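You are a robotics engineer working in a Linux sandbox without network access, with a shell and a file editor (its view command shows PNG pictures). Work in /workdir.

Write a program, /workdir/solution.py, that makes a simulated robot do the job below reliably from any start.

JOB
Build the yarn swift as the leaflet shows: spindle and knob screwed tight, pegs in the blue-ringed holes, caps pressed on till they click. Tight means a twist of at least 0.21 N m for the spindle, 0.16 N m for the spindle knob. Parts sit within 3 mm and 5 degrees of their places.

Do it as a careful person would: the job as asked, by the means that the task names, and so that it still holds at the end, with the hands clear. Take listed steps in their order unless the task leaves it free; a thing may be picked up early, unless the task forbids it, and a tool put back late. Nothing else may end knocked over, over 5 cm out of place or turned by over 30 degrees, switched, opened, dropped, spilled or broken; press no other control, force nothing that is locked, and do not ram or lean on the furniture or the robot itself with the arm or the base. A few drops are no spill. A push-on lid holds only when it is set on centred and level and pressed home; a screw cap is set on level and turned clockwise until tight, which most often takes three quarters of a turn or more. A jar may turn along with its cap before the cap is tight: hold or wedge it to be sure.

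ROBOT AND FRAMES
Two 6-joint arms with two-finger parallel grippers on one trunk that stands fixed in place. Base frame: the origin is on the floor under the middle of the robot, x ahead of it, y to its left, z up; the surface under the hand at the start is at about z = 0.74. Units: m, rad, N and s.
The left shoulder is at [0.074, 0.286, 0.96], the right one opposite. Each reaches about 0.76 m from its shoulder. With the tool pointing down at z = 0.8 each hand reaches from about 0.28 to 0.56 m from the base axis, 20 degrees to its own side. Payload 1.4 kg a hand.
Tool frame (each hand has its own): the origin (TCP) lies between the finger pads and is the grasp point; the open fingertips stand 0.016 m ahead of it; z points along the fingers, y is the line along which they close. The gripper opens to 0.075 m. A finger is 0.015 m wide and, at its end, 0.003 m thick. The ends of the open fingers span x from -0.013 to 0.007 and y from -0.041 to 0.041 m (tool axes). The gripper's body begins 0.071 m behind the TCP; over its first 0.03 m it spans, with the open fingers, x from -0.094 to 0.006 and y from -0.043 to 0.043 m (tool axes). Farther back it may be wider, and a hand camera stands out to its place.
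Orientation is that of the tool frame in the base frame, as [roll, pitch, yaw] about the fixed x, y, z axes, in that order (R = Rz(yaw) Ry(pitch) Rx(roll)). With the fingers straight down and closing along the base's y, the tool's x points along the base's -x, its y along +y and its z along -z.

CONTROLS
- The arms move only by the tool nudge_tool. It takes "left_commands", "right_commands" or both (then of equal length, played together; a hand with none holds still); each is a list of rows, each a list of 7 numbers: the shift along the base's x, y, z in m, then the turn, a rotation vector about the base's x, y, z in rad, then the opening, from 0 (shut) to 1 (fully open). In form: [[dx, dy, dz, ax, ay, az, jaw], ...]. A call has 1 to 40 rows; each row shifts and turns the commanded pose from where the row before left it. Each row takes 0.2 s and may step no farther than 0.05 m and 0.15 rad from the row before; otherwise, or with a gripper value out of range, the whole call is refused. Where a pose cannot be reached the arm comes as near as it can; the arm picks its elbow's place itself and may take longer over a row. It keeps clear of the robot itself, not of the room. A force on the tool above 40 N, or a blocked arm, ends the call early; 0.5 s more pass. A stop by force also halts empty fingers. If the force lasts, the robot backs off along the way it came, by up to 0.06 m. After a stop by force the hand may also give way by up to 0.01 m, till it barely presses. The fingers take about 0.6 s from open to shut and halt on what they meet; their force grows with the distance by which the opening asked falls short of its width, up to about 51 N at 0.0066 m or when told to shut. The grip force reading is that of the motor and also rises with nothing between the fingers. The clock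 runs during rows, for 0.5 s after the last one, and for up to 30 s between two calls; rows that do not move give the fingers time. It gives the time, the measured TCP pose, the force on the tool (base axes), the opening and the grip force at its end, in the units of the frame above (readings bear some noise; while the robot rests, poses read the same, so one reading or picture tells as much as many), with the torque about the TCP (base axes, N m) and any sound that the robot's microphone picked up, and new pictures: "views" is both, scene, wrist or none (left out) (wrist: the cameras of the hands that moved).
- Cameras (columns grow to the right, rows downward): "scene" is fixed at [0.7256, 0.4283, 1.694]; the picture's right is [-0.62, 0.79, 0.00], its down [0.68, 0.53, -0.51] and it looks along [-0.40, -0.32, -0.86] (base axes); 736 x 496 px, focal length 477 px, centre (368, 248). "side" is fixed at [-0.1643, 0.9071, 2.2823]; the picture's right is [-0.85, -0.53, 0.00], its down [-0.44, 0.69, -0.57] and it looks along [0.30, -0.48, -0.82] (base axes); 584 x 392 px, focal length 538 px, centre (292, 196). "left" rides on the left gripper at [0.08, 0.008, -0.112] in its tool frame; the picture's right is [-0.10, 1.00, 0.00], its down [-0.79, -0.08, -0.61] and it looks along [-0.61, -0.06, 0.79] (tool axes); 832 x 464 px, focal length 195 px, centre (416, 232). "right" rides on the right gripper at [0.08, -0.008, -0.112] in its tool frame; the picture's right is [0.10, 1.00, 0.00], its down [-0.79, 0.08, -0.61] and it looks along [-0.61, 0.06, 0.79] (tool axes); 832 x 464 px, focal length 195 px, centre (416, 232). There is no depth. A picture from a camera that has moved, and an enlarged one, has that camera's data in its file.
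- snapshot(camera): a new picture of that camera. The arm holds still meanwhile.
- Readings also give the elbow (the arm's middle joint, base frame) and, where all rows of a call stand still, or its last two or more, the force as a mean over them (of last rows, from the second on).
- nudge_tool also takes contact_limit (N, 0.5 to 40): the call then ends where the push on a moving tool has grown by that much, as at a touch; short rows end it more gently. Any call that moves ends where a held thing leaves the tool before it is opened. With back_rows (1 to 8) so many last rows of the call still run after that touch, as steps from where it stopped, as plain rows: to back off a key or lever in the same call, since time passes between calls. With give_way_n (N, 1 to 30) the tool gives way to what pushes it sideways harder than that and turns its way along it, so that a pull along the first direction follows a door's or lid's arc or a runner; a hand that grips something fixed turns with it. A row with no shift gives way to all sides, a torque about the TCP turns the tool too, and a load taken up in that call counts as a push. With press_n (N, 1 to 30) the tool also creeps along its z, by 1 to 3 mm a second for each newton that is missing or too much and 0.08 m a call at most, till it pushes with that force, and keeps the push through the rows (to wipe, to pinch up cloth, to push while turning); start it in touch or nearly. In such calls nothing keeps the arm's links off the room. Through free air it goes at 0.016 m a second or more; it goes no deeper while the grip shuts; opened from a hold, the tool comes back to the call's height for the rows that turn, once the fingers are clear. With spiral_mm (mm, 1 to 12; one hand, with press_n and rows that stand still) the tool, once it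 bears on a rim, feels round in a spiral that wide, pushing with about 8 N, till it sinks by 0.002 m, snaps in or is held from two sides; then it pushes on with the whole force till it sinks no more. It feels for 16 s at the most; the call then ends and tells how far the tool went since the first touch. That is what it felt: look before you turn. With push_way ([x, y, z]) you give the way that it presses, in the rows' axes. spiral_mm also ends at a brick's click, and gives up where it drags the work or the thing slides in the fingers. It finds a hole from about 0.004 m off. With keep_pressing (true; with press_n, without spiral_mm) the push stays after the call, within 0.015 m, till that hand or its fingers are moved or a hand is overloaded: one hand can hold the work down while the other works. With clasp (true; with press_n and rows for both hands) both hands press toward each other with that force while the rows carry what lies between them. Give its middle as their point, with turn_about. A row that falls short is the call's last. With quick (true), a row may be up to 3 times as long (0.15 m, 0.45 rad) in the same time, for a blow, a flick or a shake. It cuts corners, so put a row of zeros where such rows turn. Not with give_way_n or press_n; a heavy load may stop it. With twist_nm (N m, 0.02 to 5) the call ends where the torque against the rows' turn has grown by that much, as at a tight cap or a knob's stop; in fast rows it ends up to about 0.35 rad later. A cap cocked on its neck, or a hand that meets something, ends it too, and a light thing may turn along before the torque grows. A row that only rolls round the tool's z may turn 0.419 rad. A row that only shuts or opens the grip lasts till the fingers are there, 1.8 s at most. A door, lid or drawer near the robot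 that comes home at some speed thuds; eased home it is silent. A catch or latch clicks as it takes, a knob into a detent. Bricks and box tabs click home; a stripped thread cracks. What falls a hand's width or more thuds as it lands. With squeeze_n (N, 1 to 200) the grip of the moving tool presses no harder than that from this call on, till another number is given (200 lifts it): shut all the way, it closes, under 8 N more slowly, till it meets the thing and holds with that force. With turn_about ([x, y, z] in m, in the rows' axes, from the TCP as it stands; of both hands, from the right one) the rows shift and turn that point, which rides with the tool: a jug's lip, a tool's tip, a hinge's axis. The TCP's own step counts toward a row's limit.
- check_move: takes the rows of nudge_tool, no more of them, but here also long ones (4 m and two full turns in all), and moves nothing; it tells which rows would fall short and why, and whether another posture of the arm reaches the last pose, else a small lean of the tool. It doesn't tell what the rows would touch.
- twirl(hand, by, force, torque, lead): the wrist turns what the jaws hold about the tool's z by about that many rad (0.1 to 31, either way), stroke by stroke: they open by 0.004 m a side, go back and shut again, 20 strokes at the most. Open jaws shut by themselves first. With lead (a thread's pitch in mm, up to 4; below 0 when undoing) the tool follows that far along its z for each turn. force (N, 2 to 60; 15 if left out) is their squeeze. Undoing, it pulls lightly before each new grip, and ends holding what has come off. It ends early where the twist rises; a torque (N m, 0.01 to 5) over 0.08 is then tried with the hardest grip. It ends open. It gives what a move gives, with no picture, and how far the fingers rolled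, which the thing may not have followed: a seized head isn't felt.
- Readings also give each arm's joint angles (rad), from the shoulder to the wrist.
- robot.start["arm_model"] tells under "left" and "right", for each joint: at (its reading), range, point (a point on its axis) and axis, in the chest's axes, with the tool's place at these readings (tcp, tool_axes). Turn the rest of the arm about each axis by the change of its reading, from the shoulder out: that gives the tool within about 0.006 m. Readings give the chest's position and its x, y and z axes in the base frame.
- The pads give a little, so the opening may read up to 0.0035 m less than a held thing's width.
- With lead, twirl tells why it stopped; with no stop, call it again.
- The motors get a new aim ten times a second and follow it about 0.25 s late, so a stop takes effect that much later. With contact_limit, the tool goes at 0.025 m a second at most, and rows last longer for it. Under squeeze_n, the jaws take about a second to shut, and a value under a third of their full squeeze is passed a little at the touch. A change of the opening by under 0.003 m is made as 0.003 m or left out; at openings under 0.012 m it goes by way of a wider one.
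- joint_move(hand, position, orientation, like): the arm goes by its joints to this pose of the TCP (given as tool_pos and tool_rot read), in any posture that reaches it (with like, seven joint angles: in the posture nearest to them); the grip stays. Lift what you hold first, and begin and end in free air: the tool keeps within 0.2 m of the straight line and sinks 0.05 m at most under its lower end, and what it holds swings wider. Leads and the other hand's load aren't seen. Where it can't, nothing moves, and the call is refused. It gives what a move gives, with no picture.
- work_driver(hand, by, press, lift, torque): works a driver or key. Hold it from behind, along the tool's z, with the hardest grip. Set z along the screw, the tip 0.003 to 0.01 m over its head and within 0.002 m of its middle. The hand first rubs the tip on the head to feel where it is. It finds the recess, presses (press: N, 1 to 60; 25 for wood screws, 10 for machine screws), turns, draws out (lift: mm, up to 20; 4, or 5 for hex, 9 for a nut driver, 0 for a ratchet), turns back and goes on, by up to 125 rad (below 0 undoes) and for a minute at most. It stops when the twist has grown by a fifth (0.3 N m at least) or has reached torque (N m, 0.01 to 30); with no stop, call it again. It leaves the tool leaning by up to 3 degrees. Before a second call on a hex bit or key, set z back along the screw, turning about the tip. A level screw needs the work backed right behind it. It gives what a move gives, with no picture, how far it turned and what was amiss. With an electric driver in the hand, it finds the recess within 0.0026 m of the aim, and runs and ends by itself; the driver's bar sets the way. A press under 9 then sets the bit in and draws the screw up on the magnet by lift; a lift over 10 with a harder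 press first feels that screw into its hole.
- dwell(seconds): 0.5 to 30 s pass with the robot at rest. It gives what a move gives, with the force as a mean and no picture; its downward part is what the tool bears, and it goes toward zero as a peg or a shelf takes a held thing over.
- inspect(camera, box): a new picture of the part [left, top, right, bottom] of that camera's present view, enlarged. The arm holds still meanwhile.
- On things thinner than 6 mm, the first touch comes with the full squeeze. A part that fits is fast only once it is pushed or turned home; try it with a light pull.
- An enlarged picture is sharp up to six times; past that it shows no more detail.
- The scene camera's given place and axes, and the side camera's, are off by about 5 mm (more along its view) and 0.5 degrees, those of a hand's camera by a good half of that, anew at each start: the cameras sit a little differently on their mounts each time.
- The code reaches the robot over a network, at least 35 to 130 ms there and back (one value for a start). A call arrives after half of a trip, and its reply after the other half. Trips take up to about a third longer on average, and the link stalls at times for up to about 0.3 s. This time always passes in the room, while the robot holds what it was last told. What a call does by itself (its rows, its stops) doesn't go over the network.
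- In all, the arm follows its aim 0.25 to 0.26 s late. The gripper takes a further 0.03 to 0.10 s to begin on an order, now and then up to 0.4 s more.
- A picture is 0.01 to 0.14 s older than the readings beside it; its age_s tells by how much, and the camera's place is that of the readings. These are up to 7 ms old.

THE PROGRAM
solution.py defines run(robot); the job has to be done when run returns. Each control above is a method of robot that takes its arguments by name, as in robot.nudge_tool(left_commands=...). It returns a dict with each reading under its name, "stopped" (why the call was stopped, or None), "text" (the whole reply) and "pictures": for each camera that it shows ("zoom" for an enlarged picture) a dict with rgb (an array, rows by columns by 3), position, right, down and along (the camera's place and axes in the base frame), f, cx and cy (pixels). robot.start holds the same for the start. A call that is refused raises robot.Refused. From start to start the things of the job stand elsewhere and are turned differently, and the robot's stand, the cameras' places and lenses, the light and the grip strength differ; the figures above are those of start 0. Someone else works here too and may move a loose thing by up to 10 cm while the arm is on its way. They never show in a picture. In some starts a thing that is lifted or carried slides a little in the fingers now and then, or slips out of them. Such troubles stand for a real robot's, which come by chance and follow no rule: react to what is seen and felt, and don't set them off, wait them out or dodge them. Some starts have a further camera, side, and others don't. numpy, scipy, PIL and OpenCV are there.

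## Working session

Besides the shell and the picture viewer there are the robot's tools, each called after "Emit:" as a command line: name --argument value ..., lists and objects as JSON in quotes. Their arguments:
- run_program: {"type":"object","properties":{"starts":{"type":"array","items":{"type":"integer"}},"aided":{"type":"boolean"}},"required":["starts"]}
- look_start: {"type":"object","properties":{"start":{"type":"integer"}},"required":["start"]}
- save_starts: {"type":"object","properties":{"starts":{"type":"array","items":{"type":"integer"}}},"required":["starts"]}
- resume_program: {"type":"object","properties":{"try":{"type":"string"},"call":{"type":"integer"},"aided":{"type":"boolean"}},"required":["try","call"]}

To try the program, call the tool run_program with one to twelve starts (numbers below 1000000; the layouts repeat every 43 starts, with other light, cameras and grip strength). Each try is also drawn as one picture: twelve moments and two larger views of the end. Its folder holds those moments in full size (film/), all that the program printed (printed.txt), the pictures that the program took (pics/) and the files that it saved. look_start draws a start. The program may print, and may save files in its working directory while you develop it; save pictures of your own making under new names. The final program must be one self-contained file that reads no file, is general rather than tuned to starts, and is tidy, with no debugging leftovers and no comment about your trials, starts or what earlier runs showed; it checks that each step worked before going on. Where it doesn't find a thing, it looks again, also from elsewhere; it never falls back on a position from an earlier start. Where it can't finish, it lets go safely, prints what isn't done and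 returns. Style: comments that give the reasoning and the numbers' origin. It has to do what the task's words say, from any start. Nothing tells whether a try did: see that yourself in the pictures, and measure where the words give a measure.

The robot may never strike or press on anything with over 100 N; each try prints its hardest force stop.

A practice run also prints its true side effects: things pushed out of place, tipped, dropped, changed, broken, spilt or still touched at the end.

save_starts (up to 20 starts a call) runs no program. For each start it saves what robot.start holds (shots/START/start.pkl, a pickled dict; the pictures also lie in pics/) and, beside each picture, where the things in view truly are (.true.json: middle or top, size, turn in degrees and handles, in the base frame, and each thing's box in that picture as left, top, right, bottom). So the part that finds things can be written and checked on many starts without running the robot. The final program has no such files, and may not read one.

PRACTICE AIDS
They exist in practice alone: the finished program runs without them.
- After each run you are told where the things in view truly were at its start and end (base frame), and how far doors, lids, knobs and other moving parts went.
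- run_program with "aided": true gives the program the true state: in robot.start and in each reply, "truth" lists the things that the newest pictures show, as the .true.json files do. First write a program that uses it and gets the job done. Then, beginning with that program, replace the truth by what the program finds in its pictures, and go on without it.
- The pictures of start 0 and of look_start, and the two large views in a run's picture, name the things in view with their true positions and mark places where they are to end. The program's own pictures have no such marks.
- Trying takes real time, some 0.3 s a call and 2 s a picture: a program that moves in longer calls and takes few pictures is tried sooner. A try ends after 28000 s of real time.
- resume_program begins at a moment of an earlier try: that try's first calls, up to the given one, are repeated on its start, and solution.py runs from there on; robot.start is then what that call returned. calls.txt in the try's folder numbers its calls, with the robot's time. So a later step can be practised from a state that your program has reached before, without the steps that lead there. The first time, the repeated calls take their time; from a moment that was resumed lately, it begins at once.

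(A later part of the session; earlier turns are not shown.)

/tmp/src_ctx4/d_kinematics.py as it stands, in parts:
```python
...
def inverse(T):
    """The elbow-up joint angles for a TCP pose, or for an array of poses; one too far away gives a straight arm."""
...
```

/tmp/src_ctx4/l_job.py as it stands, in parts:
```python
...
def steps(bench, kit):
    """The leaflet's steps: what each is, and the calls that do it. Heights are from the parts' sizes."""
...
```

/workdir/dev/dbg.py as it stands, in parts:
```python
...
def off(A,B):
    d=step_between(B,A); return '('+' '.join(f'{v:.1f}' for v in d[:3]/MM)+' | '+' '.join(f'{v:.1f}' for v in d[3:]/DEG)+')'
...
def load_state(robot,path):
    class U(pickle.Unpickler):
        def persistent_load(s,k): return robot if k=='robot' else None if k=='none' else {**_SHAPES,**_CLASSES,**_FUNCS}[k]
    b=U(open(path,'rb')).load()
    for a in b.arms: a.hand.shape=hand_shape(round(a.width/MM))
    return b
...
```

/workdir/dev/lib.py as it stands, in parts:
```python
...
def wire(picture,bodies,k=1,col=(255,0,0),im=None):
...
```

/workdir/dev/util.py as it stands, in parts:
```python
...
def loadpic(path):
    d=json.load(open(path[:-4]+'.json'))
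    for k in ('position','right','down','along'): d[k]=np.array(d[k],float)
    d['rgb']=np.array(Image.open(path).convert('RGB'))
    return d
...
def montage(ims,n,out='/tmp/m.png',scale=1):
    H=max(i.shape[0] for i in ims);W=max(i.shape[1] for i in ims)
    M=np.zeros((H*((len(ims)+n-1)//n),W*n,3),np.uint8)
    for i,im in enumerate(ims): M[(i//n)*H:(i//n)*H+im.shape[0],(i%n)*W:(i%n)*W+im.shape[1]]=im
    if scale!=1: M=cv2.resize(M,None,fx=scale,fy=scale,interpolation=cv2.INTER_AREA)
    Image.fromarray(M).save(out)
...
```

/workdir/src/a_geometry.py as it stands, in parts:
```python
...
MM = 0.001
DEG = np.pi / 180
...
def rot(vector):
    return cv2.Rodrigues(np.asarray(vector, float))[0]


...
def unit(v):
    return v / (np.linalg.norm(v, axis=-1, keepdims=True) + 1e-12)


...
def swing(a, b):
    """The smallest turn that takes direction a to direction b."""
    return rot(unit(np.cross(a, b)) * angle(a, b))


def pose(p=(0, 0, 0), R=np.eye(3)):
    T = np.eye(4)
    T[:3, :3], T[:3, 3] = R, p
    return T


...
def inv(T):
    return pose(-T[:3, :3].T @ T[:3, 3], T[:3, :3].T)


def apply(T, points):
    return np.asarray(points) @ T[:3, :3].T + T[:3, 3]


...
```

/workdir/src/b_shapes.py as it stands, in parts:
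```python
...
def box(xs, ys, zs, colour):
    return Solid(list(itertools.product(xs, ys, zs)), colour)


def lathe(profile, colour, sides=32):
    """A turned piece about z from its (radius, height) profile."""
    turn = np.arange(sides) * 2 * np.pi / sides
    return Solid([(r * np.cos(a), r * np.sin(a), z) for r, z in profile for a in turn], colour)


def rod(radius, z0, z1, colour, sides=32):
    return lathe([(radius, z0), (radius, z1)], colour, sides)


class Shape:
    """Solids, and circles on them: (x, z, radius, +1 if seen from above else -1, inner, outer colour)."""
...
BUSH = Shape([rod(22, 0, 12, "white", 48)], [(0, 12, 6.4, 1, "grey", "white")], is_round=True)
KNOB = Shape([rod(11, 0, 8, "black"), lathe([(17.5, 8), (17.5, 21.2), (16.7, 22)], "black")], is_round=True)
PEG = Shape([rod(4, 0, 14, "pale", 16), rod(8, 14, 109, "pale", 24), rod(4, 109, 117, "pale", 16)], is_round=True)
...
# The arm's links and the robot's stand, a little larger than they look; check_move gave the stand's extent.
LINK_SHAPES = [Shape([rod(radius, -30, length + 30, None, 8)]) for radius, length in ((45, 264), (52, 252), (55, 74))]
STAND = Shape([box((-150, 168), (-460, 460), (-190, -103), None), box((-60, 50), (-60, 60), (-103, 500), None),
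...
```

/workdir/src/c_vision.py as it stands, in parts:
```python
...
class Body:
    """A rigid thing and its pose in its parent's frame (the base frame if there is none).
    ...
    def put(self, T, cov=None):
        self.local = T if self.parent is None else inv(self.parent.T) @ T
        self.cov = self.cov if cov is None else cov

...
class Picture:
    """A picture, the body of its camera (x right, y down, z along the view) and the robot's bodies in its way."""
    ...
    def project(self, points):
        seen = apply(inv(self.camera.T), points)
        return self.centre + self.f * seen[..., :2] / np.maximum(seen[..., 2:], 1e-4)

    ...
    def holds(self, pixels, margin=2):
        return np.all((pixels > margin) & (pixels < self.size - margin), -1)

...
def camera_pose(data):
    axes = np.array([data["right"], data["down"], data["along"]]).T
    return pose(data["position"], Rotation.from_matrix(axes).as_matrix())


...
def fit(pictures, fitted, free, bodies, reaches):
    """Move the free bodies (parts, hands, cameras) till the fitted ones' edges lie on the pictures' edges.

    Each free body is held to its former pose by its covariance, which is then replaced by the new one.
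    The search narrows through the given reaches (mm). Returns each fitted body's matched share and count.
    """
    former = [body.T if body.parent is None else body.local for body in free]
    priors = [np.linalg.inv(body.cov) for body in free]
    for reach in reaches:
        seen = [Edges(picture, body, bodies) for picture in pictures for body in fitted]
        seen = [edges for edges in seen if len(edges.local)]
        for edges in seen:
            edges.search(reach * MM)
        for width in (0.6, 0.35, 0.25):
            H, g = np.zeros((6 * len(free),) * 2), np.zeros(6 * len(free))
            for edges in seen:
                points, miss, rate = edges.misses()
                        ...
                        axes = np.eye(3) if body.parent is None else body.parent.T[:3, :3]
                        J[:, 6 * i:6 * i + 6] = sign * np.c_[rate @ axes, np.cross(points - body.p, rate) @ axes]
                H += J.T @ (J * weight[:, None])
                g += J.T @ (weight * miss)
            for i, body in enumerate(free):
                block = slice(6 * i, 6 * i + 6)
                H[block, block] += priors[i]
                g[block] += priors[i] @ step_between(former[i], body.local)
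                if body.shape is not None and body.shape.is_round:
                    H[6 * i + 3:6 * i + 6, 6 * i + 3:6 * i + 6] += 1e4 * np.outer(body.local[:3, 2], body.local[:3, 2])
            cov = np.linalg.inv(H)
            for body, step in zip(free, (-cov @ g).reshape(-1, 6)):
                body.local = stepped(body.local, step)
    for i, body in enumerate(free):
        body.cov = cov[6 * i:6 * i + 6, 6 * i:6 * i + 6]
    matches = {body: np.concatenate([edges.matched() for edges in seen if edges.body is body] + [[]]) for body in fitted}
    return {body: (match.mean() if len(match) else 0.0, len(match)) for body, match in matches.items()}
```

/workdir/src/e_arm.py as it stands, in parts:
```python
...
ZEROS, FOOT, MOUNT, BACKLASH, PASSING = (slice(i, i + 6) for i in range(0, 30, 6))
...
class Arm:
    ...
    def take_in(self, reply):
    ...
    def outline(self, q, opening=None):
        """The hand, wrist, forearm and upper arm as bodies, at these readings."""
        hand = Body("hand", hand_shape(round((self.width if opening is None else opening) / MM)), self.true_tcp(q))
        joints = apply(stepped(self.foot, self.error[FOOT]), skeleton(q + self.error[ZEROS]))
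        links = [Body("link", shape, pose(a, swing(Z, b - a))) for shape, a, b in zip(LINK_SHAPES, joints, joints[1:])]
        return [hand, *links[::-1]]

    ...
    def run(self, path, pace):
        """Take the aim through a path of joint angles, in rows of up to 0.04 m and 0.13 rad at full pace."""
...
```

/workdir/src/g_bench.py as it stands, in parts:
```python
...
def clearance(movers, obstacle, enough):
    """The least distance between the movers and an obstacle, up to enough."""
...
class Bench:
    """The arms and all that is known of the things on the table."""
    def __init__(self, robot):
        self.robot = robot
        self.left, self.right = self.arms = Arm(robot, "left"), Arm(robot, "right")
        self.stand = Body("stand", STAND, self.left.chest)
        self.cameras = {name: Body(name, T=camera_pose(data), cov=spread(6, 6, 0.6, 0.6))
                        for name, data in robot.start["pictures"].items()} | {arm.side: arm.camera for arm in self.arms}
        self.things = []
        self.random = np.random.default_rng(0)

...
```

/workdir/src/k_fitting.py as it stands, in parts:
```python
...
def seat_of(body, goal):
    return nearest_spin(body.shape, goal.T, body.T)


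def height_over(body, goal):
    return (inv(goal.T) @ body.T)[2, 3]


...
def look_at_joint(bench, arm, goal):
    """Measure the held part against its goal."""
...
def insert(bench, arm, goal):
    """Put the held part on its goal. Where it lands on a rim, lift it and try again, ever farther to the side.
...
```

View /workdir/runs/026_start1/film.png

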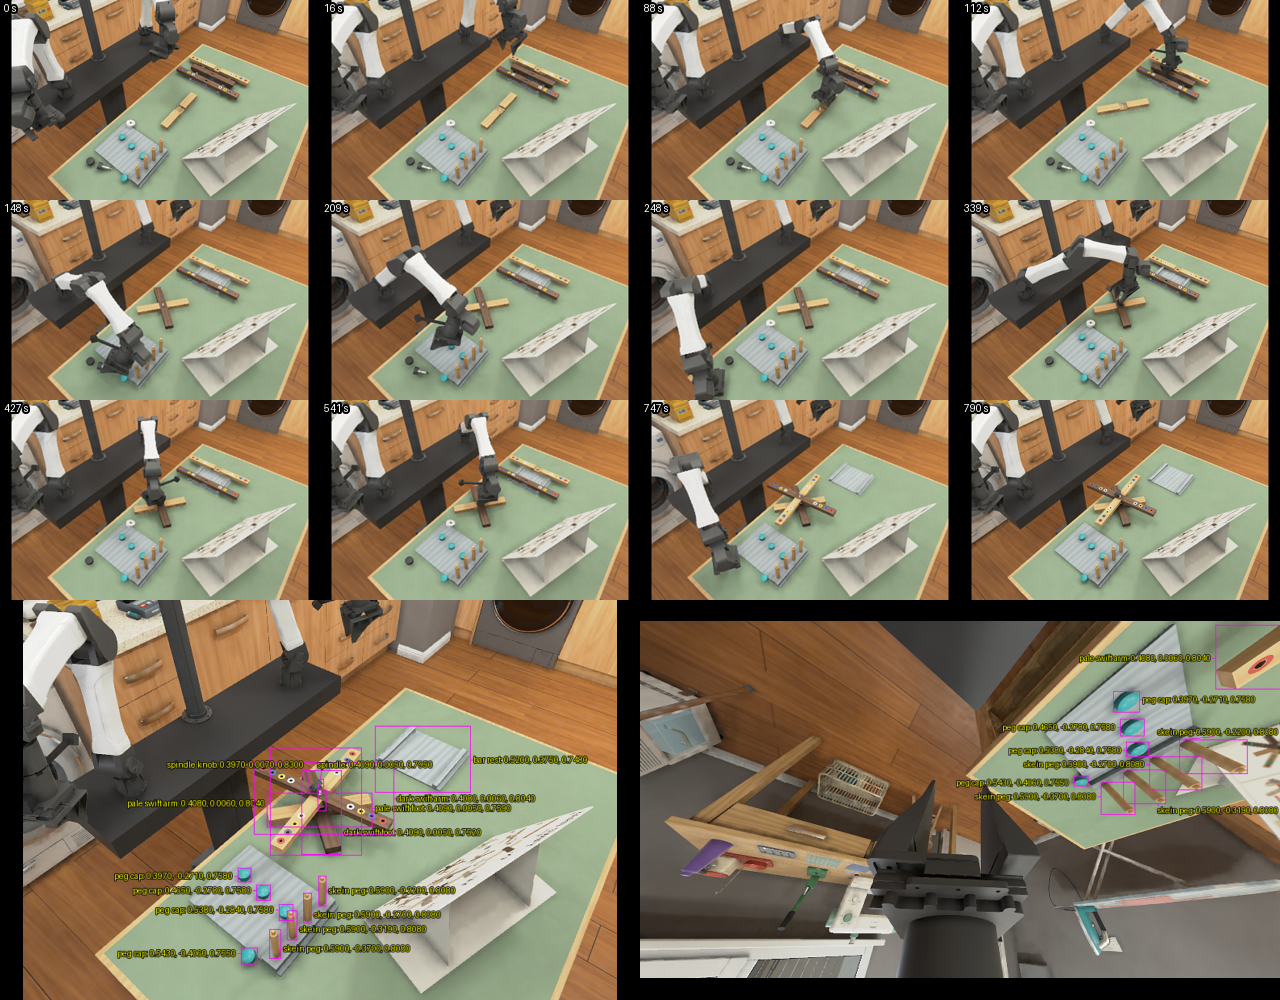

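```bash
cd /workdir; ls runs/026_start1/film; cat > /tmp/a.py <<'E'
exec(open('/workdir/dev/lib.py').read())
b=load_state(None,'/workdir/runs/026_start1/trouble117.pkl')
a=b.right
print(a.q/DEG, a.hand.T)
for o in a.outline(a.q):
    print(o.name,o.p,[ (t.name,round(clearance([o],t,0.1)*1000)) for t in b.things+[b.stand] if clearance([o],t,0.1)<0.05])
for t in b.things:
    if t.name=='peg': print(apply(inv(a.hand.T),apply(t.T,[0,0,.117]))*1000)
E
python /tmp/a.py; python - <<'E'
from PIL import Image
import glob
f=sorted(glob.glob('/workdir/runs/026_start1/film/*.png')); print(f)
im=Image.open([x for x in f if '04' in x.split('/')[-1][:3]][0]); print(im.size)
im.crop((0,130,400,496)).resize((1200,1098),Image.LANCZOS).save('/tmp/n.png')
E
```

```text
00_0s.png
01_16s.png
02_88s.png
03_112s.png
04_148s.png
05_209s.png
06_248s.png
07_339s.png
08_427s.png
09_541s.png
10_747s.png
11_790s.png
[ -3.44  63.46  63.76  63.99  29.19 -30.68] [[-0.84 -0.51 -0.17  0.45]
 [-0.39  0.79 -0.48 -0.43]
 [ 0.38 -0.34 -0.86  0.78]
 [ 0.    0.    0.    1.  ]]
hand [ 0.45 -0.43  0.78] [('table', 16), ('rack', 9), ('peg', 5), ('peg', 27), ('peg', 41), ('cap', 22), ('cap', 39), ('spindle', 1)]
link [ 0.53 -0.33  0.98] [('peg', 20), ('peg', 8), ('peg', 25)]
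link [ 0.29 -0.32  1.07] []
link [ 0.06 -0.3   0.95] [('stand', -48)]
[ -94.52  -52.39 -124.1 ]
[-113.86  -12.93 -147.95]
[-133.19   26.54 -171.8 ]
[-152.52   66.   -195.65]
['/workdir/runs/026_start1/film/00_0s.png', '/workdir/runs/026_start1/film/01_16s.png', '/workdir/runs/026_start1/film/02_88s.png', '/workdir/runs/026_start1/film/03_112s.png', '/workdir/runs/026_start1/film/04_148s.png', '/workdir/runs/026_start1/film/05_209s.png', '/workdir/runs/026_start1/film/06_248s.png', '/workdir/runs/026_start1/film/07_339s.png', '/workdir/runs/026_start1/film/08_427s.png', '/workdir/runs/026_start1/film/09_541s.png', '/workdir/runs/026_start1/film/10_747s.png', '/workdir/runs/026_start1/film/11_790s.png']
(640, 400)
```

View /tmp/n.png

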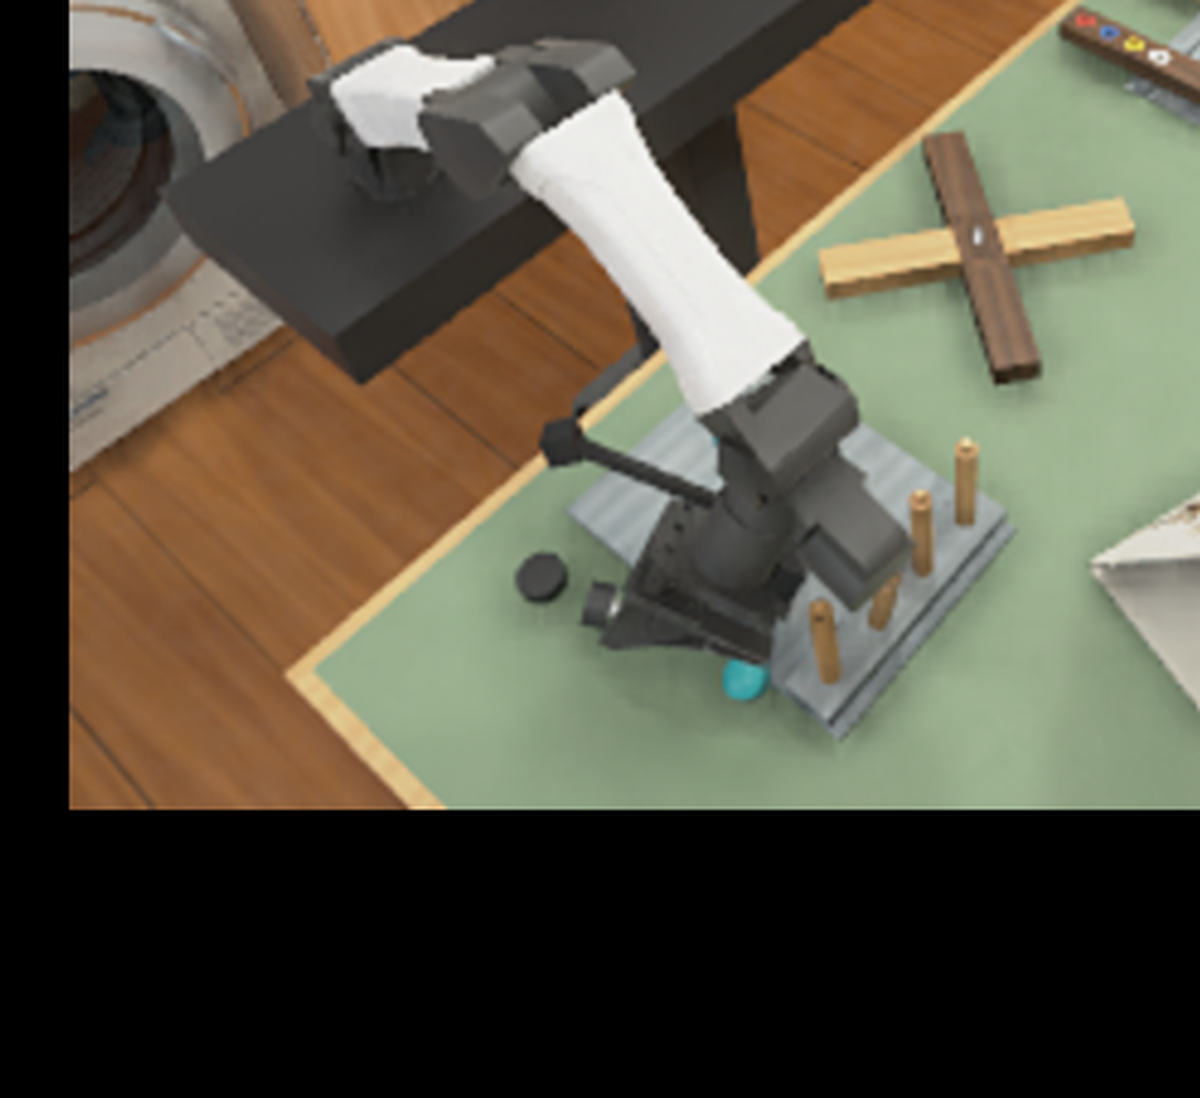

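```bash
cd /workdir; cat > /tmp/a.py <<'E'
exec(open('/workdir/dev/lib.py').read())
class R: pass
ims=[]
for s in map(int,sys.argv[1:]):
    r=R(); r.start=pickle.load(open(f'/workdir/shots/{s}/start.pkl','rb'))
    b=Bench(r)
    for name,d in r.start['pictures'].items():
        pic=Picture(d,b.cameras[name],[])
        for a in b.arms:
            if a.side==name: continue
            o=a.outline(a.q); c=pic.project(o[1].middle)
            dist=(o[1].middle-pic.camera.p)@pic.camera.axis
            if not pic.holds(c,10) or dist<0: continue
            h=0.17*pic.f/dist; k=int(round(220/h)) or 1
            im=wire(pic,o[:3],k)
            im=cv2.getRectSubPix(im,(440,440),tuple(map(float,c*k)))
            cv2.putText(im,f'{s} {name} {a.side}',(5,20),0,.7,(255,255,0),2); ims.append(im)
montage(ims[:12],4)
E
python /tmp/a.py 0 1 2 3 4 5
```

```text
(no output)
```

View /tmp/m.png

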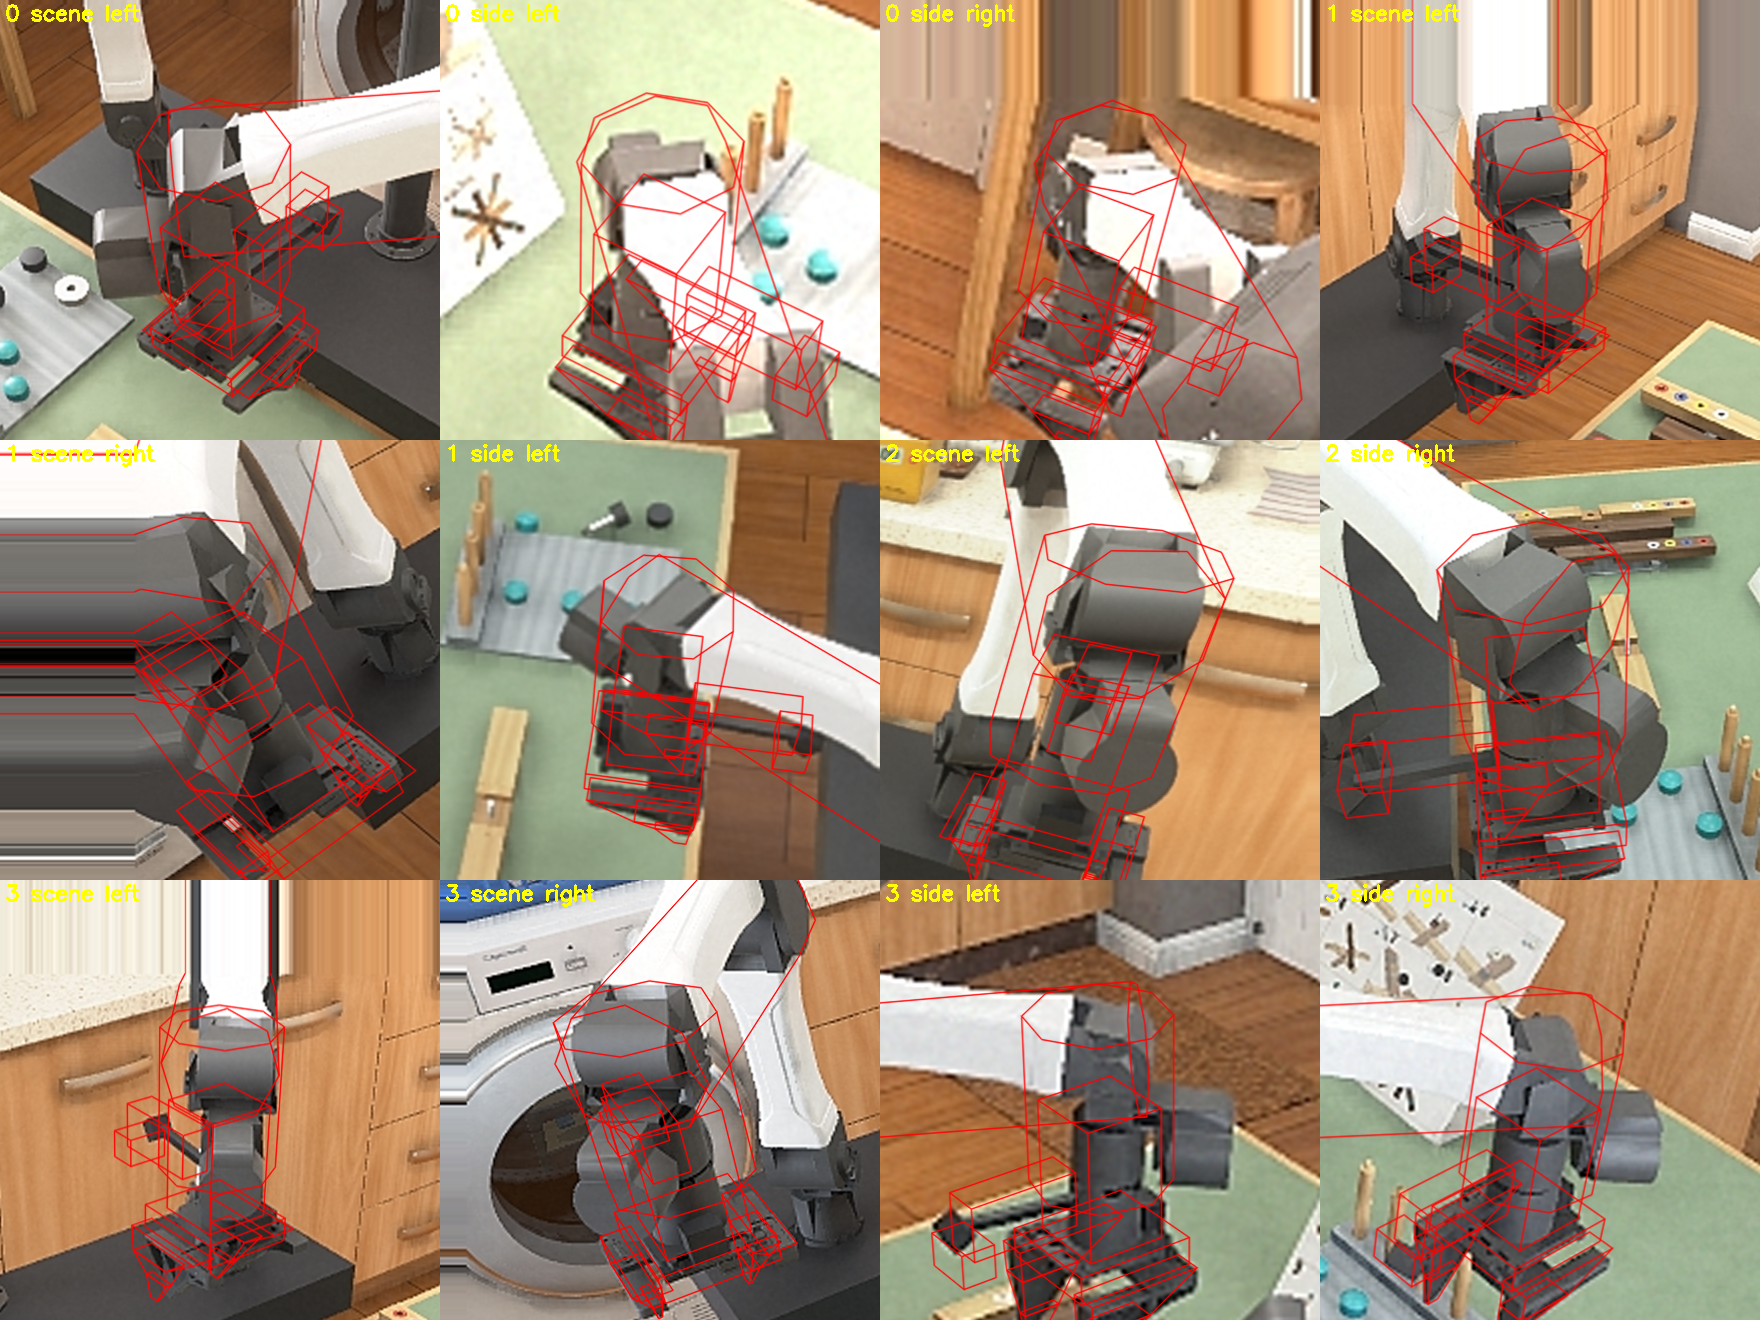

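```bash
cd /workdir; python - <<'E'
import re
p='src/b_shapes.py'; s=open(p).read()
s=s.replace('''LINK_SHAPES = [Shape([rod(radius, -30, length + 30, None, 8)]) for radius, length in ((45, 264), (52, 252), (55, 74))]''',
'''LINK_SHAPES = [Shape([rod(45, -30, 294, None, 8)]), Shape([rod(52, -30, 282, None, 8)]),
               Shape([box((-38, 38), (-45, 45), (-35, 107), None), box((-100, -38), (-36, 36), (35, 108), None)])]''')
open(p,'w').write(s)
p='src/e_arm.py'; s=open(p).read()
s=s.replace('''        links = [Body("link", shape, pose(a, swing(Z, b - a))) for shape, a, b in zip(LINK_SHAPES, joints, joints[1:])]
''','''        across = self.foot[:3, :3] @ rot(Z * (q + self.error[ZEROS])[0]) @ Y
        links = [Body("link", shape, pose(a, np.c_[np.cross(across, along), across, along]))
                 for shape, a, along in zip(LINK_SHAPES, joints, unit(np.diff(joints, axis=0)))]
''')
open(p,'w').write(s)
E
ls runs/026_start1/pics | tail -4; ls runs/026_start*/pics/*scene*.png; ls runs/026_start6/*.pkl
```

```text
570_right.json
570_right.png
571_scene.json
571_scene.png
runs/026_start1/pics/000_scene.png
runs/026_start1/pics/004_scene.png
runs/026_start1/pics/159_scene.png
runs/026_start1/pics/261_scene.png
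runs/026_start1/pics/571_scene.png
runs/026_start15/pics/000_scene.png
runs/026_start15/pics/004_scene.png
runs/026_start6/pics/000_scene.png
runs/026_start6/pics/003_scene.png
runs/026_start6/pics/552_scene.png
runs/026_start7/pics/000_scene.png
runs/026_start7/pics/003_scene.png
runs/026_start7/pics/630_scene.png
runs/026_start7/pics/777_scene.png
runs/026_start8/pics/000_scene.png
runs/026_start8/pics/004_scene.png
runs/026_start8/pics/143_scene.png
runs/026_start6/crash.pkl
runs/026_start6/hover123.pkl
runs/026_start6/hover327.pkl
runs/026_start6/hover370.pkl
runs/026_start6/hover404.pkl
runs/026_start6/hover440.pkl
runs/026_start6/hover59.pkl
runs/026_start6/lost504.pkl
runs/026_start6/step0_0.pkl
runs/026_start6/step1_0.pkl
runs/026_start6/step2_0.pkl
runs/026_start6/step3_0.pkl
runs/026_start6/step4_0.pkl
runs/026_start6/step5_0.pkl
runs/026_start6/step6_0.pkl
```

```bash
cd /workdir; cat > /tmp/a.py <<'E'
exec(open('/workdir/dev/lib.py').read())
ims=[]
for s,pics in ((1,(159,261,571)),(6,(552,)),(7,(630,777)),(8,(143,))):
    d0=f'/workdir/runs/026_start{s}'
    states=[load_state(None,f) for f in glob.glob(d0+'/step*.pkl')+glob.glob(d0+'/crash.pkl')]
    for n in pics:
        d=loadpic(f'{d0}/pics/{n}_scene.png')
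        rj=json.load(open(f'{d0}/pics/{n-1}_right.json')); lj=json.load(open(f'{d0}/pics/{n-2}_left.json'))
        b=states[-1]
        pic=Picture(d,b.cameras['scene'],[])
        for a,j in ((b.left,lj),(b.right,rj)):
            q=inverse(inv(a.foot)@camera_pose(j)@inv(a.mount))
            o=a.outline(q); c=pic.project(o[1].middle)
            dist=(o[1].middle-pic.camera.p)@pic.camera.axis
            if not pic.holds(c,10) or dist<0: continue
            h=0.17*pic.f/dist; k=int(round(220/h)) or 1
            im=wire(pic,o[1:2],k)
            im=cv2.getRectSubPix(im,(440,440),tuple(map(float,c*k)))
            cv2.putText(im,f'{s} {n} {a.side}',(5,20),0,.7,(255,255,0),2); ims.append(im)
montage(ims[:12],4)
b=load_state(None,'/workdir/runs/026_start1/trouble117.pkl')
a=b.right
for o in a.outline(a.q)[:2]:
    print(o.name,o.p,[ (t.name,round(clearance([o],t,0.1)*1000)) for t in b.things+[b.stand] if clearance([o],t,0.1)<0.05])
E
python /tmp/a.py
```

```text
hand [ 0.45 -0.43  0.78] [('table', 16), ('rack', 9), ('peg', 5), ('peg', 27), ('peg', 41), ('cap', 22), ('cap', 39), ('spindle', 1)]
link [ 0.53 -0.33  0.98] [('peg', -1), ('peg', -6), ('peg', 18)]
```

View /tmp/m.png

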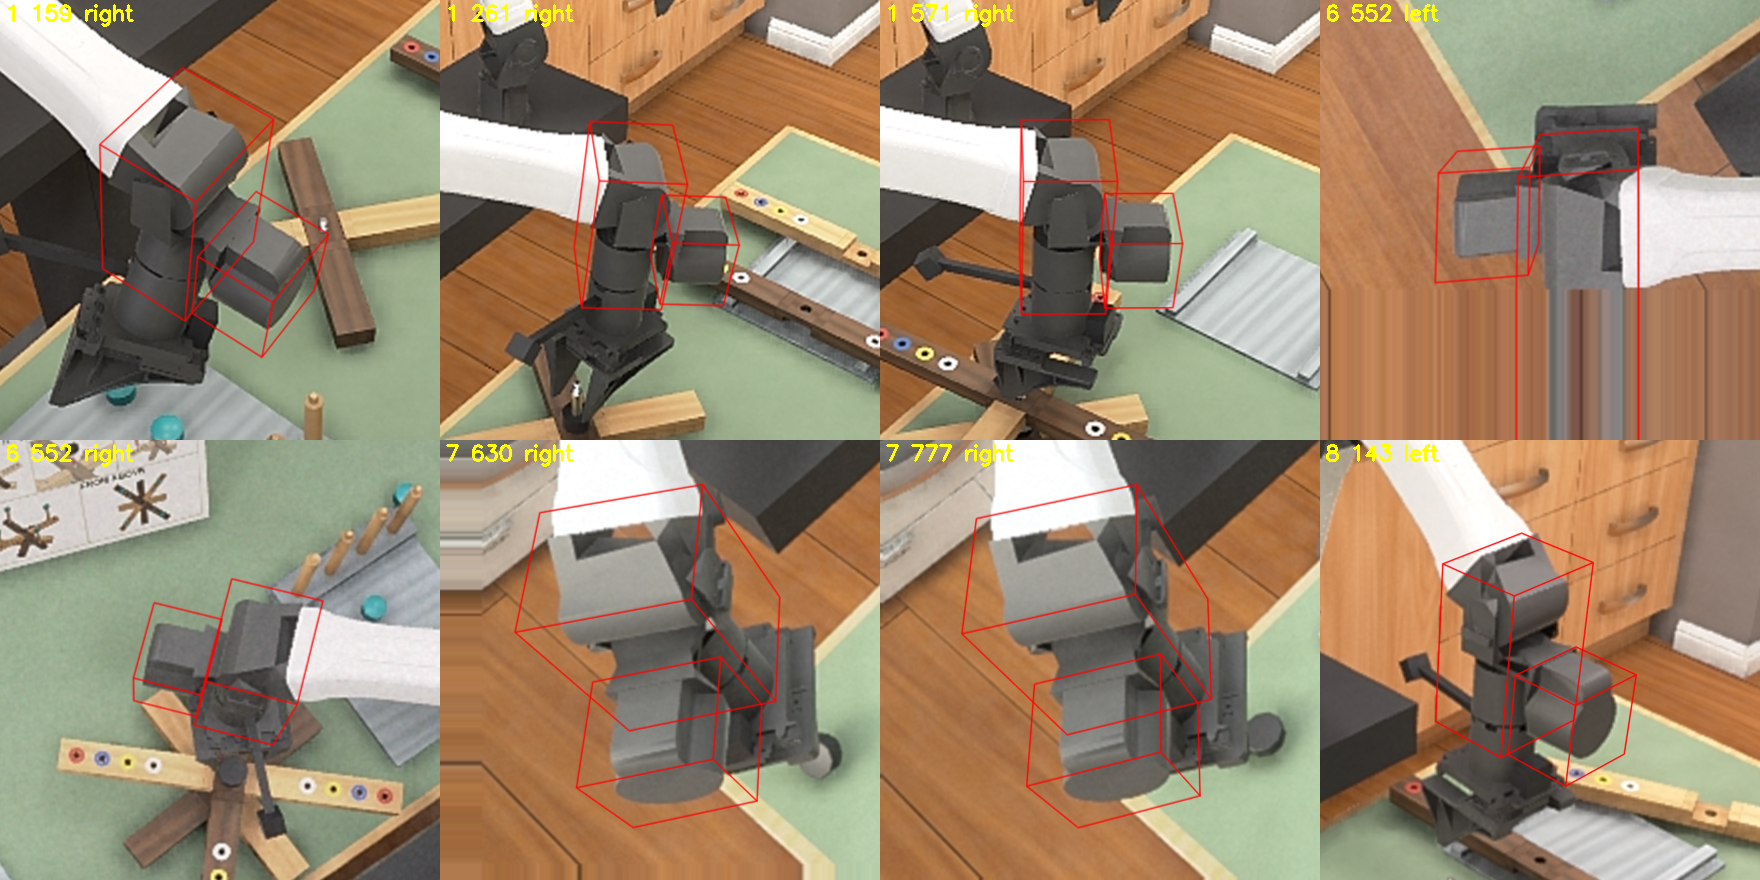

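```bash
cd /workdir; python - <<'E'
p='src/b_shapes.py'; s=open(p).read()
s=s.replace('''KNOB = Shape([rod(11, 0, 8, "black"), lathe([(17.5, 8), (17.5, 21.2), (16.7, 22)], "black")], is_round=True)''',
'''KNOB = Shape([rod(11, 0, 8, "black"), rod(18, 8, 22, "black", 10)], is_round=True)''')
open(p,'w').write(s)
p='src/c_vision.py'; s=open(p).read()
s=s.replace('''    priors = [np.linalg.inv(body.cov) for body in free]
''','''    # The knob's ten corners show its spin, which may be any; other round parts show none, so theirs is held fast.
    spins = [np.outer(*[np.r_[0, 0, 0, body.local[:3, 2]]] * 2) for body in free]
    priors = [np.linalg.inv(body.cov + spin * 0.1 * (body.shape is KNOB)) for body, spin in zip(free, spins)]
''')
s=s.replace('''                if body.shape is not None and body.shape.is_round:
''','''                if body.shape is not None and body.shape.is_round and body.shape is not KNOB:
''')
open(p,'w').write(s)
E
for s in 1 6 7 8; do grep -n "knob" runs/026_start$s/printed.txt | cut -c1-200 | head -12; ls runs/026_start$s/hover*; done; sed -n 488,504p runs/026_start1/calls.txt; ls runs/026_start1/pics | grep png | tail -24 | tr '\n' ' '
```

```text
2:cap 0.96 cap 0.85 cap 0.92 cap 0.80 bush 0.85 spindle 0.77 knob 0.91
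409:plan knob 5.6 stops 0 [('r', 18, 0, 0.6), ('r', 18, 1, 2.0)]
412:examine knob 0.89 (-6.0 -0.7 -0.5 | -0.1 0.0 -0.2) tilt 0
414:examine knob 0.90 (0.4 -0.0 -0.1 | 0.0 0.0 -0.1) tilt 0
419:[78] knob 0.90/146 in hand (0.1 -0.6 2.4 | 0.4 0.0 0.0) plan knob 1.7 stops 0 [('r', 0, 1, 1.7)]
422:[79] knob 0.78/136 in hand (0.0 0.0 0.5 | -0.6 -0.1 -0.1) miss (0.2 -0.6 12.2 | 0.5 0.3 0.0)
424:[80] knob 0.79/146 in hand (0.2 0.1 0.1 | -0.6 -0.1 -0.0) miss (3.2 -0.5 2.8 | 0.4 -0.9 0.0)
426:[81] knob 0.82/146 in hand (0.1 0.1 0.0 | -0.8 -0.1 -0.1) miss (0.2 -0.0 1.6 | 0.3 -0.8 0.0)
433:6:(0.6 0.4 7.5) [82] knob 0.83/149 in hand (0.1 0.2 0.5 | -1.3 -0.1 -0.1) LEFT 1.1
435:[83] knob 0.04/226 [84] knob 0.03/226 LOST knob
437:seek knob
438:knob 1.00
runs/026_start1/hover167.pkl
runs/026_start1/hover403.pkl
runs/026_start1/hover439.pkl
runs/026_start1/hover472.pkl
runs/026_start1/hover504.pkl
runs/026_start1/hover56.pkl
3:cap 0.68 cap 0.90 cap 0.76 cap 0.89 bush 0.17 spindle 0.61 knob 0.90
4:cap 0.69 cap 0.88 cap 0.76 cap 0.85 bush 0.80 spindle 0.63 knob 0.89
107:plan knob 4.7 stops 0 [('r', 18, 0, 0.6), ('r', 18, 1, 1.1)]
108:examine knob 0.83 (-0.2 1.2 -0.3 | -0.1 -0.1 0.0) tilt 0
109:[71] examine knob 0.84 (0.1 -0.0 -0.0 | 0.0 0.0 0.1) tilt 0
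111:[73] knob 0.91/148 in hand (0.7 0.4 2.4 | 1.2 0.1 0.0) plan knob 1.1 stops 0 [('r', 0, 0, 1.1)]
113:[74] knob 0.84/142 pale foot 0.61/115 in hand (0.8 -0.3 -0.2 | 1.3 0.1 0.1) miss (2.1 -0.6 12.7 | -1.1 -0.5 -0.0)
114:[75] knob 0.89/146 pale foot 0.63/112 in hand (0.7 0.3 -0.2 | -1.6 -0.2 -0.1) miss (-0.2 -1.7 -0.2 | 1.0 0.8 -0.0)
115:13:(0.0 0.3 12.5) 10:(-0.7 -0.2 9.8) 7:(0.0 0.8 7.0) 6:(-0.7 0.0 3.7) [76] knob 0.89/144 in hand (0.6 0.0 -0.3 | 0.1 -0.1 -0.0) LEFT -2.6
117:[78] knob 0.41/228 [79] knob 0.43/228 stroke 1 h 6.3 hand (-0.6 0.5 -3.2) yaw -177 twist 0.06
118:[80] knob 0.53/228 [81] knob 0.52/228 stroke 2 h 6.5 hand (0.5 -0.2 -0.6) yaw -177 twist 0.06
119:[82] knob 0.45/228 [83] knob 0.46/228 stroke 3 h 6.2 hand (0.0 -1.1 -0.4) yaw -177 twist 0.06
runs/026_start6/hover123.pkl
runs/026_start6/hover327.pkl
runs/026_start6/hover370.pkl
runs/026_start6/hover404.pkl
runs/026_start6/hover440.pkl
runs/026_start6/hover59.pkl
2:cap 0.85 cap 0.78 cap 0.84 cap 0.96 bush 0.92 spindle 0.81 knob 0.75
106:plan knob 10.6 stops 20 [('r', 12, 28, 0.9), ('r', np.int64(12), 50, 2.1), ('r', 18, 0, 0.5), ('r', 18, 1, 1.1)]
107:examine knob 0.95 (0.5 -0.5 0.3 | -2.2 -0.1 1.6) tilt 86
108:[84] examine knob 0.90 (-0.4 -0.3 0.2 | -0.4 -0.2 -0.1) tilt 86
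110:[86] knob 0.96/206 in hand (0.5 -0.0 1.4 | 2.7 0.2 0.2) plan knob 6.8 stops 20 [('r', 0, 53, 2.3), ('r', 18, 0, 0.4), ('r', 18, 1, 1.1)]
111:[87] knob 0.83/189 in hand (0.7 0.2 -0.4 | -0.5 -0.1 0.2) set down (0.6 -2.9 0.6 | -0.3 -0.4 -0.1)
112:plan knob 4.5 stops 20 [('r', 18, 0, 0.4), ('r', 18, 1, 1.1)]
113:examine knob 0.76 (2.9 6.4 7.3 | 52.0 24.9 -125.4) tilt 46
114:[88] plan knob 6.4 stops 20 [('r', 18, 46, 2.3), ('r', 18, 1, 1.1)]
115:examine knob 0.87 (-5.5 -5.1 -8.2 | -31.4 33.7 -10.5) tilt 0
116:[89] examine knob 0.87 (0.0 -1.4 -0.4 | 0.0 0.0 0.1) tilt 0
118:[91] knob 0.84/159 in hand (0.5 0.4 1.8 | 0.3 0.0 0.0) plan knob 1.1 stops 20 [('r', 0, 1, 1.1)]
runs/026_start7/hover124.pkl
runs/026_start7/hover315.pkl
runs/026_start7/hover370.pkl
runs/026_start7/hover405.pkl
runs/026_start7/hover485.pkl
runs/026_start7/hover516.pkl
runs/026_start7/hover55.pkl
runs/026_start7/hover565.pkl
runs/026_start7/hover619.pkl
runs/026_start7/hover676.pkl
runs/026_start7/hover705.pkl
runs/026_start7/hover740.pkl
runs/026_start7/hover765.pkl
2:cap 0.81 cap 0.78 cap 0.84 cap 0.60 bush 0.93 spindle 0.79 knob 0.88
3:cap 0.81 cap 0.78 cap 0.84 cap 0.60 bush 0.94 spindle 0.79 knob 0.89
4:cap 0.77 cap 0.69 cap 0.83 cap 0.54 bush 0.79 spindle 0.79 knob 0.86
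111:plan knob 12.0 stops 20 [('r', 22, 15, 2.6), ('r', np.int64(22), 45, 1.3), ('r', 18, 0, 0.4), ('r', 18, 1, 1.7)]
112:examine knob 0.85 (-1.9 -0.2 -0.4 | -8.8 5.2 6.4) tilt 46
113:[74] examine knob 0.92 (1.0 0.6 -0.7 | -0.5 -2.8 -2.5) tilt 45
115:[76] knob 0.93/184 in hand (0.4 0.9 1.2 | -0.6 0.1 -0.1) plan knob 6.5 stops 20 [('r', 0, 46, 1.4), ('r', 18, 0, 0.4), ('r', 18, 1, 1.7)]
116:[77] knob 0.84/188 in hand (0.5 0.1 1.4 | -0.8 -0.1 -0.0) set down (0.8 -3.2 -0.4 | -0.6 -0.5 -0.2)
117:plan knob 5.1 stops 20 [('r', 18, 0, 0.4), ('r', 18, 1, 1.7)]
118:examine knob 0.84 (1.7 0.7 -1.6 | 0.0 0.0 -0.1) tilt 0
119:[78] examine knob 0.84 (-0.0 0.1 -0.2 | 0.0 0.0 0.0) tilt 0
121:[80] knob 0.88/153 in hand (0.9 -0.2 2.4 | 1.4 0.1 0.1) plan knob 1.1 stops 20 [('r', 0, 0, 1.1)]
runs/026_start8/hover136.pkl
runs/026_start8/hover319.pkl
runs/026_start8/hover355.pkl
runs/026_start8/hover412.pkl
runs/026_start8/hover500.pkl
runs/026_start8/hover70.pkl
runs/026_start8/hover766.pkl
runs/026_start8/hover802.pkl
runs/026_start8/hover843.pkl
runs/026_start8/hover876.pkl
488 733.9 s nudge_tool
489 735.3 s nudge_tool
490 735.5 s snapshot
491 735.6 s inspect
492 741.8 s nudge_tool
493 744.3 s nudge_tool
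494 744.4 s snapshot
495 744.8 s inspect
496 746.7 s nudge_tool
497 747.1 s snapshot
498 747.4 s inspect
499 749.4 s nudge_tool
500 750.6 s nudge_tool
501 752.0 s nudge_tool
502 752.2 s snapshot
503 752.3 s inspect
504 757.6 s nudge_tool
521_zoom.png 529_left.png 530_zoom.png 534_left.png 535_zoom.png 538_right.png 539_zoom.png 542_right.png 543_zoom.png 547_right.png 548_zoom.png 550_right.png 551_zoom.png 553_right.png 554_zoom.png 556_right.png 557_zoom.png 564_right.png 565_zoom.png 567_right.png 568_zoom.png 569_left.png 570_right.png 571_scene.png 
```

```bash
cd /workdir; cat runs/026_start1/pics/551_zoom.json; echo; cat runs/026_start1/pics/550_right.json; echo; cat > dev/relook.py <<'E'
exec(open('/workdir/dev/lib.py').read())
def pairs(d):
    """(call number, side, wide file, zoom file) of all looks of a run."""
    files=sorted(glob.glob(d+'/pics/*.png'),key=lambda f:int(os.path.basename(f).split('_')[0]))
    files=[f for f in files if not os.path.basename(f).startswith('000')]
    calls=[l.split() for l in open(d+'/calls.txt') if l.split()[-1] in('snapshot','inspect')]
    assert len(calls)==len(files),(len(calls),len(files))
    return [(int(c[0]),os.path.basename(f)[:-4].split('_')[1],f,g) for c,f,g in zip(calls,files,files[1:]) if 'zoom' in g and 'zoom' not in f]
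class Stub:
    def __init__(s): s.n=0
    def snapshot(s,camera): return {'pictures':{camera:s.wide}}
    def inspect(s,camera,box): return {'pictures':{'zoom':s.zoom}}
def goto(b,pair,width=None):
    _,side,f,g=pair; a=getattr(b,side); b.robot=Stub(); b.robot.wide,b.robot.zoom=loadpic(f),loadpic(g)
    T=camera_pose(b.robot.wide)@inv(a.mount)
    a.take_in({side+'_tool_pos':T[:3,3],side+'_tool_rot':Rotation.from_matrix(T[:3,:3]).as_euler('xyz'),side+'_grip_width':a.width if width is None else width,'text':''})
    return a
def state(d,name):
    b=load_state(None,f'{d}/{name}.pkl'); return b,[p for p in pairs(d) if p[0]>b.ncalls]
E
cat > /tmp/a.py <<'E'
exec(open('/workdir/dev/relook.py').read())
os.chdir('/tmp/w')
for s in (1,6,8,7):
    d=f'/workdir/runs/026_start{s}'
    b,ps=state(d,'step6_0'); k=b.kit.knob; goal=b.steps[6].goal
    hv=min(int(f.split('hover')[1][:-4]) for f in glob.glob(d+'/hover*') if int(f.split('hover')[1][:-4])>b.ncalls)
    pre=[p for p in ps if p[0]<hv]; post=[p for p in ps if p[0]>hv][:7]
    b0=load_state(None,f'{d}/hover{hv}.pkl'); k.put(b0.kit.knob.T) if 0 else None
    print('\nSTART',s)
    b,_=state(d,f'hover{hv}'); k=b.kit.knob; goal=b.steps[6].goal
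    for p in post:
        a=goto(b,p)
        if a.held:
            look_at_joint(b,a,goal); print('|',apply(inv(a.hand.T),k.p)*1000, off(k.T,seat_of(k,goal)))
            if height_over(k,goal)<9*MM: break
E
mkdir -p /tmp/w; rm -f /tmp/w/*; OMP_NUM_THREADS=1 python /tmp/a.py
```

```text
{"position": [0.3334, -0.0313, 0.9849], "right": [-0.3949, 0.9187, 0.0046], "down": [0.7333, 0.3121, 0.604], "along": [0.5534, 0.2419, -0.797], "f": 1064.9, "cx": 426.9, "cy": 393.0, "age_s": 0.037}
{"position": [0.3334, -0.0313, 0.985], "right": [-0.3949, 0.9187, 0.0047], "down": [0.7332, 0.312, 0.6042], "along": [0.5536, 0.242, -0.7968], "f": 195.1, "cx": 416.0, "cy": 232.0, "age_s": 0.031}

START 1
[1] knob 0.92/133 in hand (-0.1 -0.5 1.4 | 0.1 -3.7 5.1) | [-3.28  0.02 26.63] (0.4 -0.6 27.2 | 0.6 0.9 0.0)
[2] knob 0.88/146 in hand (0.0 0.1 0.4 | -0.6 -0.4 0.7) | [-3.66  0.08 26.87] (3.6 -0.5 17.5 | 0.4 -0.2 0.0)
[3] knob 0.92/145 in hand (0.0 -0.1 -0.3 | 0.3 0.5 -0.2) | [-3.41  0.03 26.63] (0.2 -0.1 16.5 | -0.0 1.1 -0.0)
[4] knob 0.86/146 in hand (0.1 -0.1 -0.2 | 0.1 0.5 -0.4) | [-3.28  0.13 26.52] (0.4 0.7 6.8 | -0.2 1.7 -0.0)

START 6
[5] knob 0.93/142 pale foot 0.64/123 in hand (0.6 0.1 1.4 | -2.2 4.8 -6.2) | [-4.09  0.73 25.11] (1.8 -0.4 28.9 | 2.0 1.5 -0.0)
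[6] knob 0.92/150 pale foot 0.64/112 in hand (0.7 0.1 -0.0 | -0.1 -0.0 0.1) | [-4.04  0.57 25.03] (-0.8 -1.4 15.4 | 2.9 2.2 0.0)
[7] knob 0.95/149 pale foot 0.66/114 in hand (0.7 0.0 -0.8 | 0.4 -0.3 0.6) | [-3.47  0.6  24.35] (-0.3 0.3 3.7 | 1.5 1.2 0.0)

START 8
[8] knob 0.88/139 in hand (0.9 -0.2 2.0 | -1.3 -5.3 6.6) | [-5.45  1.04 26.08] (-1.6 -3.3 25.8 | 0.4 0.8 -0.0)
[9] knob 0.84/150 in hand (0.8 0.3 0.2 | -1.0 -1.1 1.2) | [-5.83  0.86 25.92] (0.3 1.4 16.5 | 2.9 1.3 0.0)
[10] knob 0.87/153 in hand (1.0 0.3 -0.7 | -0.4 -0.4 0.5) | [-5.54  0.99 25.11] (-2.2 1.9 11.3 | 3.3 2.4 -0.0)
[11] knob 0.94/148 in hand (1.1 -0.5 -0.7 | 2.6 1.5 -1.7) | [-4.65  0.97 24.73] (-2.0 1.8 3.4 | 0.7 0.7 -0.0)

START 7
[12] knob 0.73/161 in hand (0.6 -0.9 -1.2 | 3.7 -1.1 2.0) | [-0.9   0.57 23.68] (-1.3 -2.6 27.1 | -3.7 -0.9 -0.0)
[13] knob 0.85/170 in hand (0.6 0.2 0.3 | -0.1 -0.2 0.2) | [-1.14  0.71 23.88] (-0.7 -1.0 72.8 | -3.6 -0.4 -0.0)
[14] knob 0.92/48 in hand (0.7 0.1 2.9 | -1.5 -1.6 1.6) | [-3.    1.11 26.22] (-52.3 -460.1 -43.0 | 31.3 -28.3 -0.4)
```

```bash
cd /workdir; cat > /tmp/y.py <<'E'
import sys; sys.path.insert(0,'/workdir/dev')
from util import *
ims=[]
for n in sys.argv[3:]:
    im=np.array(Image.open(glob.glob(f'/tmp/w/s{int(n.rstrip("w")):03d}_*.jpg')[0])); im=im[:,:832] if n.endswith('w') else im[:,-832:]
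    im=(255*(im/255.)**0.6).astype(np.uint8); cv2.putText(im,f'{n}',(5,30),0,1,(255,255,0),2); ims.append(im)
montage(ims,int(sys.argv[2]),scale=float(sys.argv[1]))
E
python /tmp/y.py 1 2 1 4 5 7 8 11; python - <<'E'
import json,glob
for s in (0,1,6,8):
  for f in glob.glob(f'/workdir/shots/{s}/pics/*scene.true.json'):
    for t in json.load(open(f))['things']:
        if 'knob' in t['name']: print(t)
E
```

```text
{'name': 'spindle knob', 'centre': [0.208, -0.41, 0.759], 'size': [0.036, 0.036, 0.022], 'yaw': -136.0, 'tilt': 0, 'foot_top_z': [0.748, 0.77], 'box': [231, 122, 246, 135]}
{'name': 'spindle knob', 'centre': [0.375, -0.443, 0.751], 'size': [0.036, 0.036, 0.022], 'yaw': -171.0, 'tilt': 0, 'foot_top_z': [0.74, 0.762], 'box': [184, 389, 206, 411]}
{'name': 'spindle knob', 'centre': [0.373, -0.426, 0.751], 'size': [0.036, 0.036, 0.022], 'yaw': 64.0, 'tilt': 0, 'foot_top_z': [0.74, 0.762], 'box': [547, 119, 563, 134]}
{'name': 'spindle knob', 'centre': [0.221, -0.304, 0.755], 'size': [0.036, 0.036, 0.022], 'yaw': 31.0, 'tilt': 50, 'foot_top_z': [0.729, 0.782], 'box': [89, 363, 111, 386]}
```

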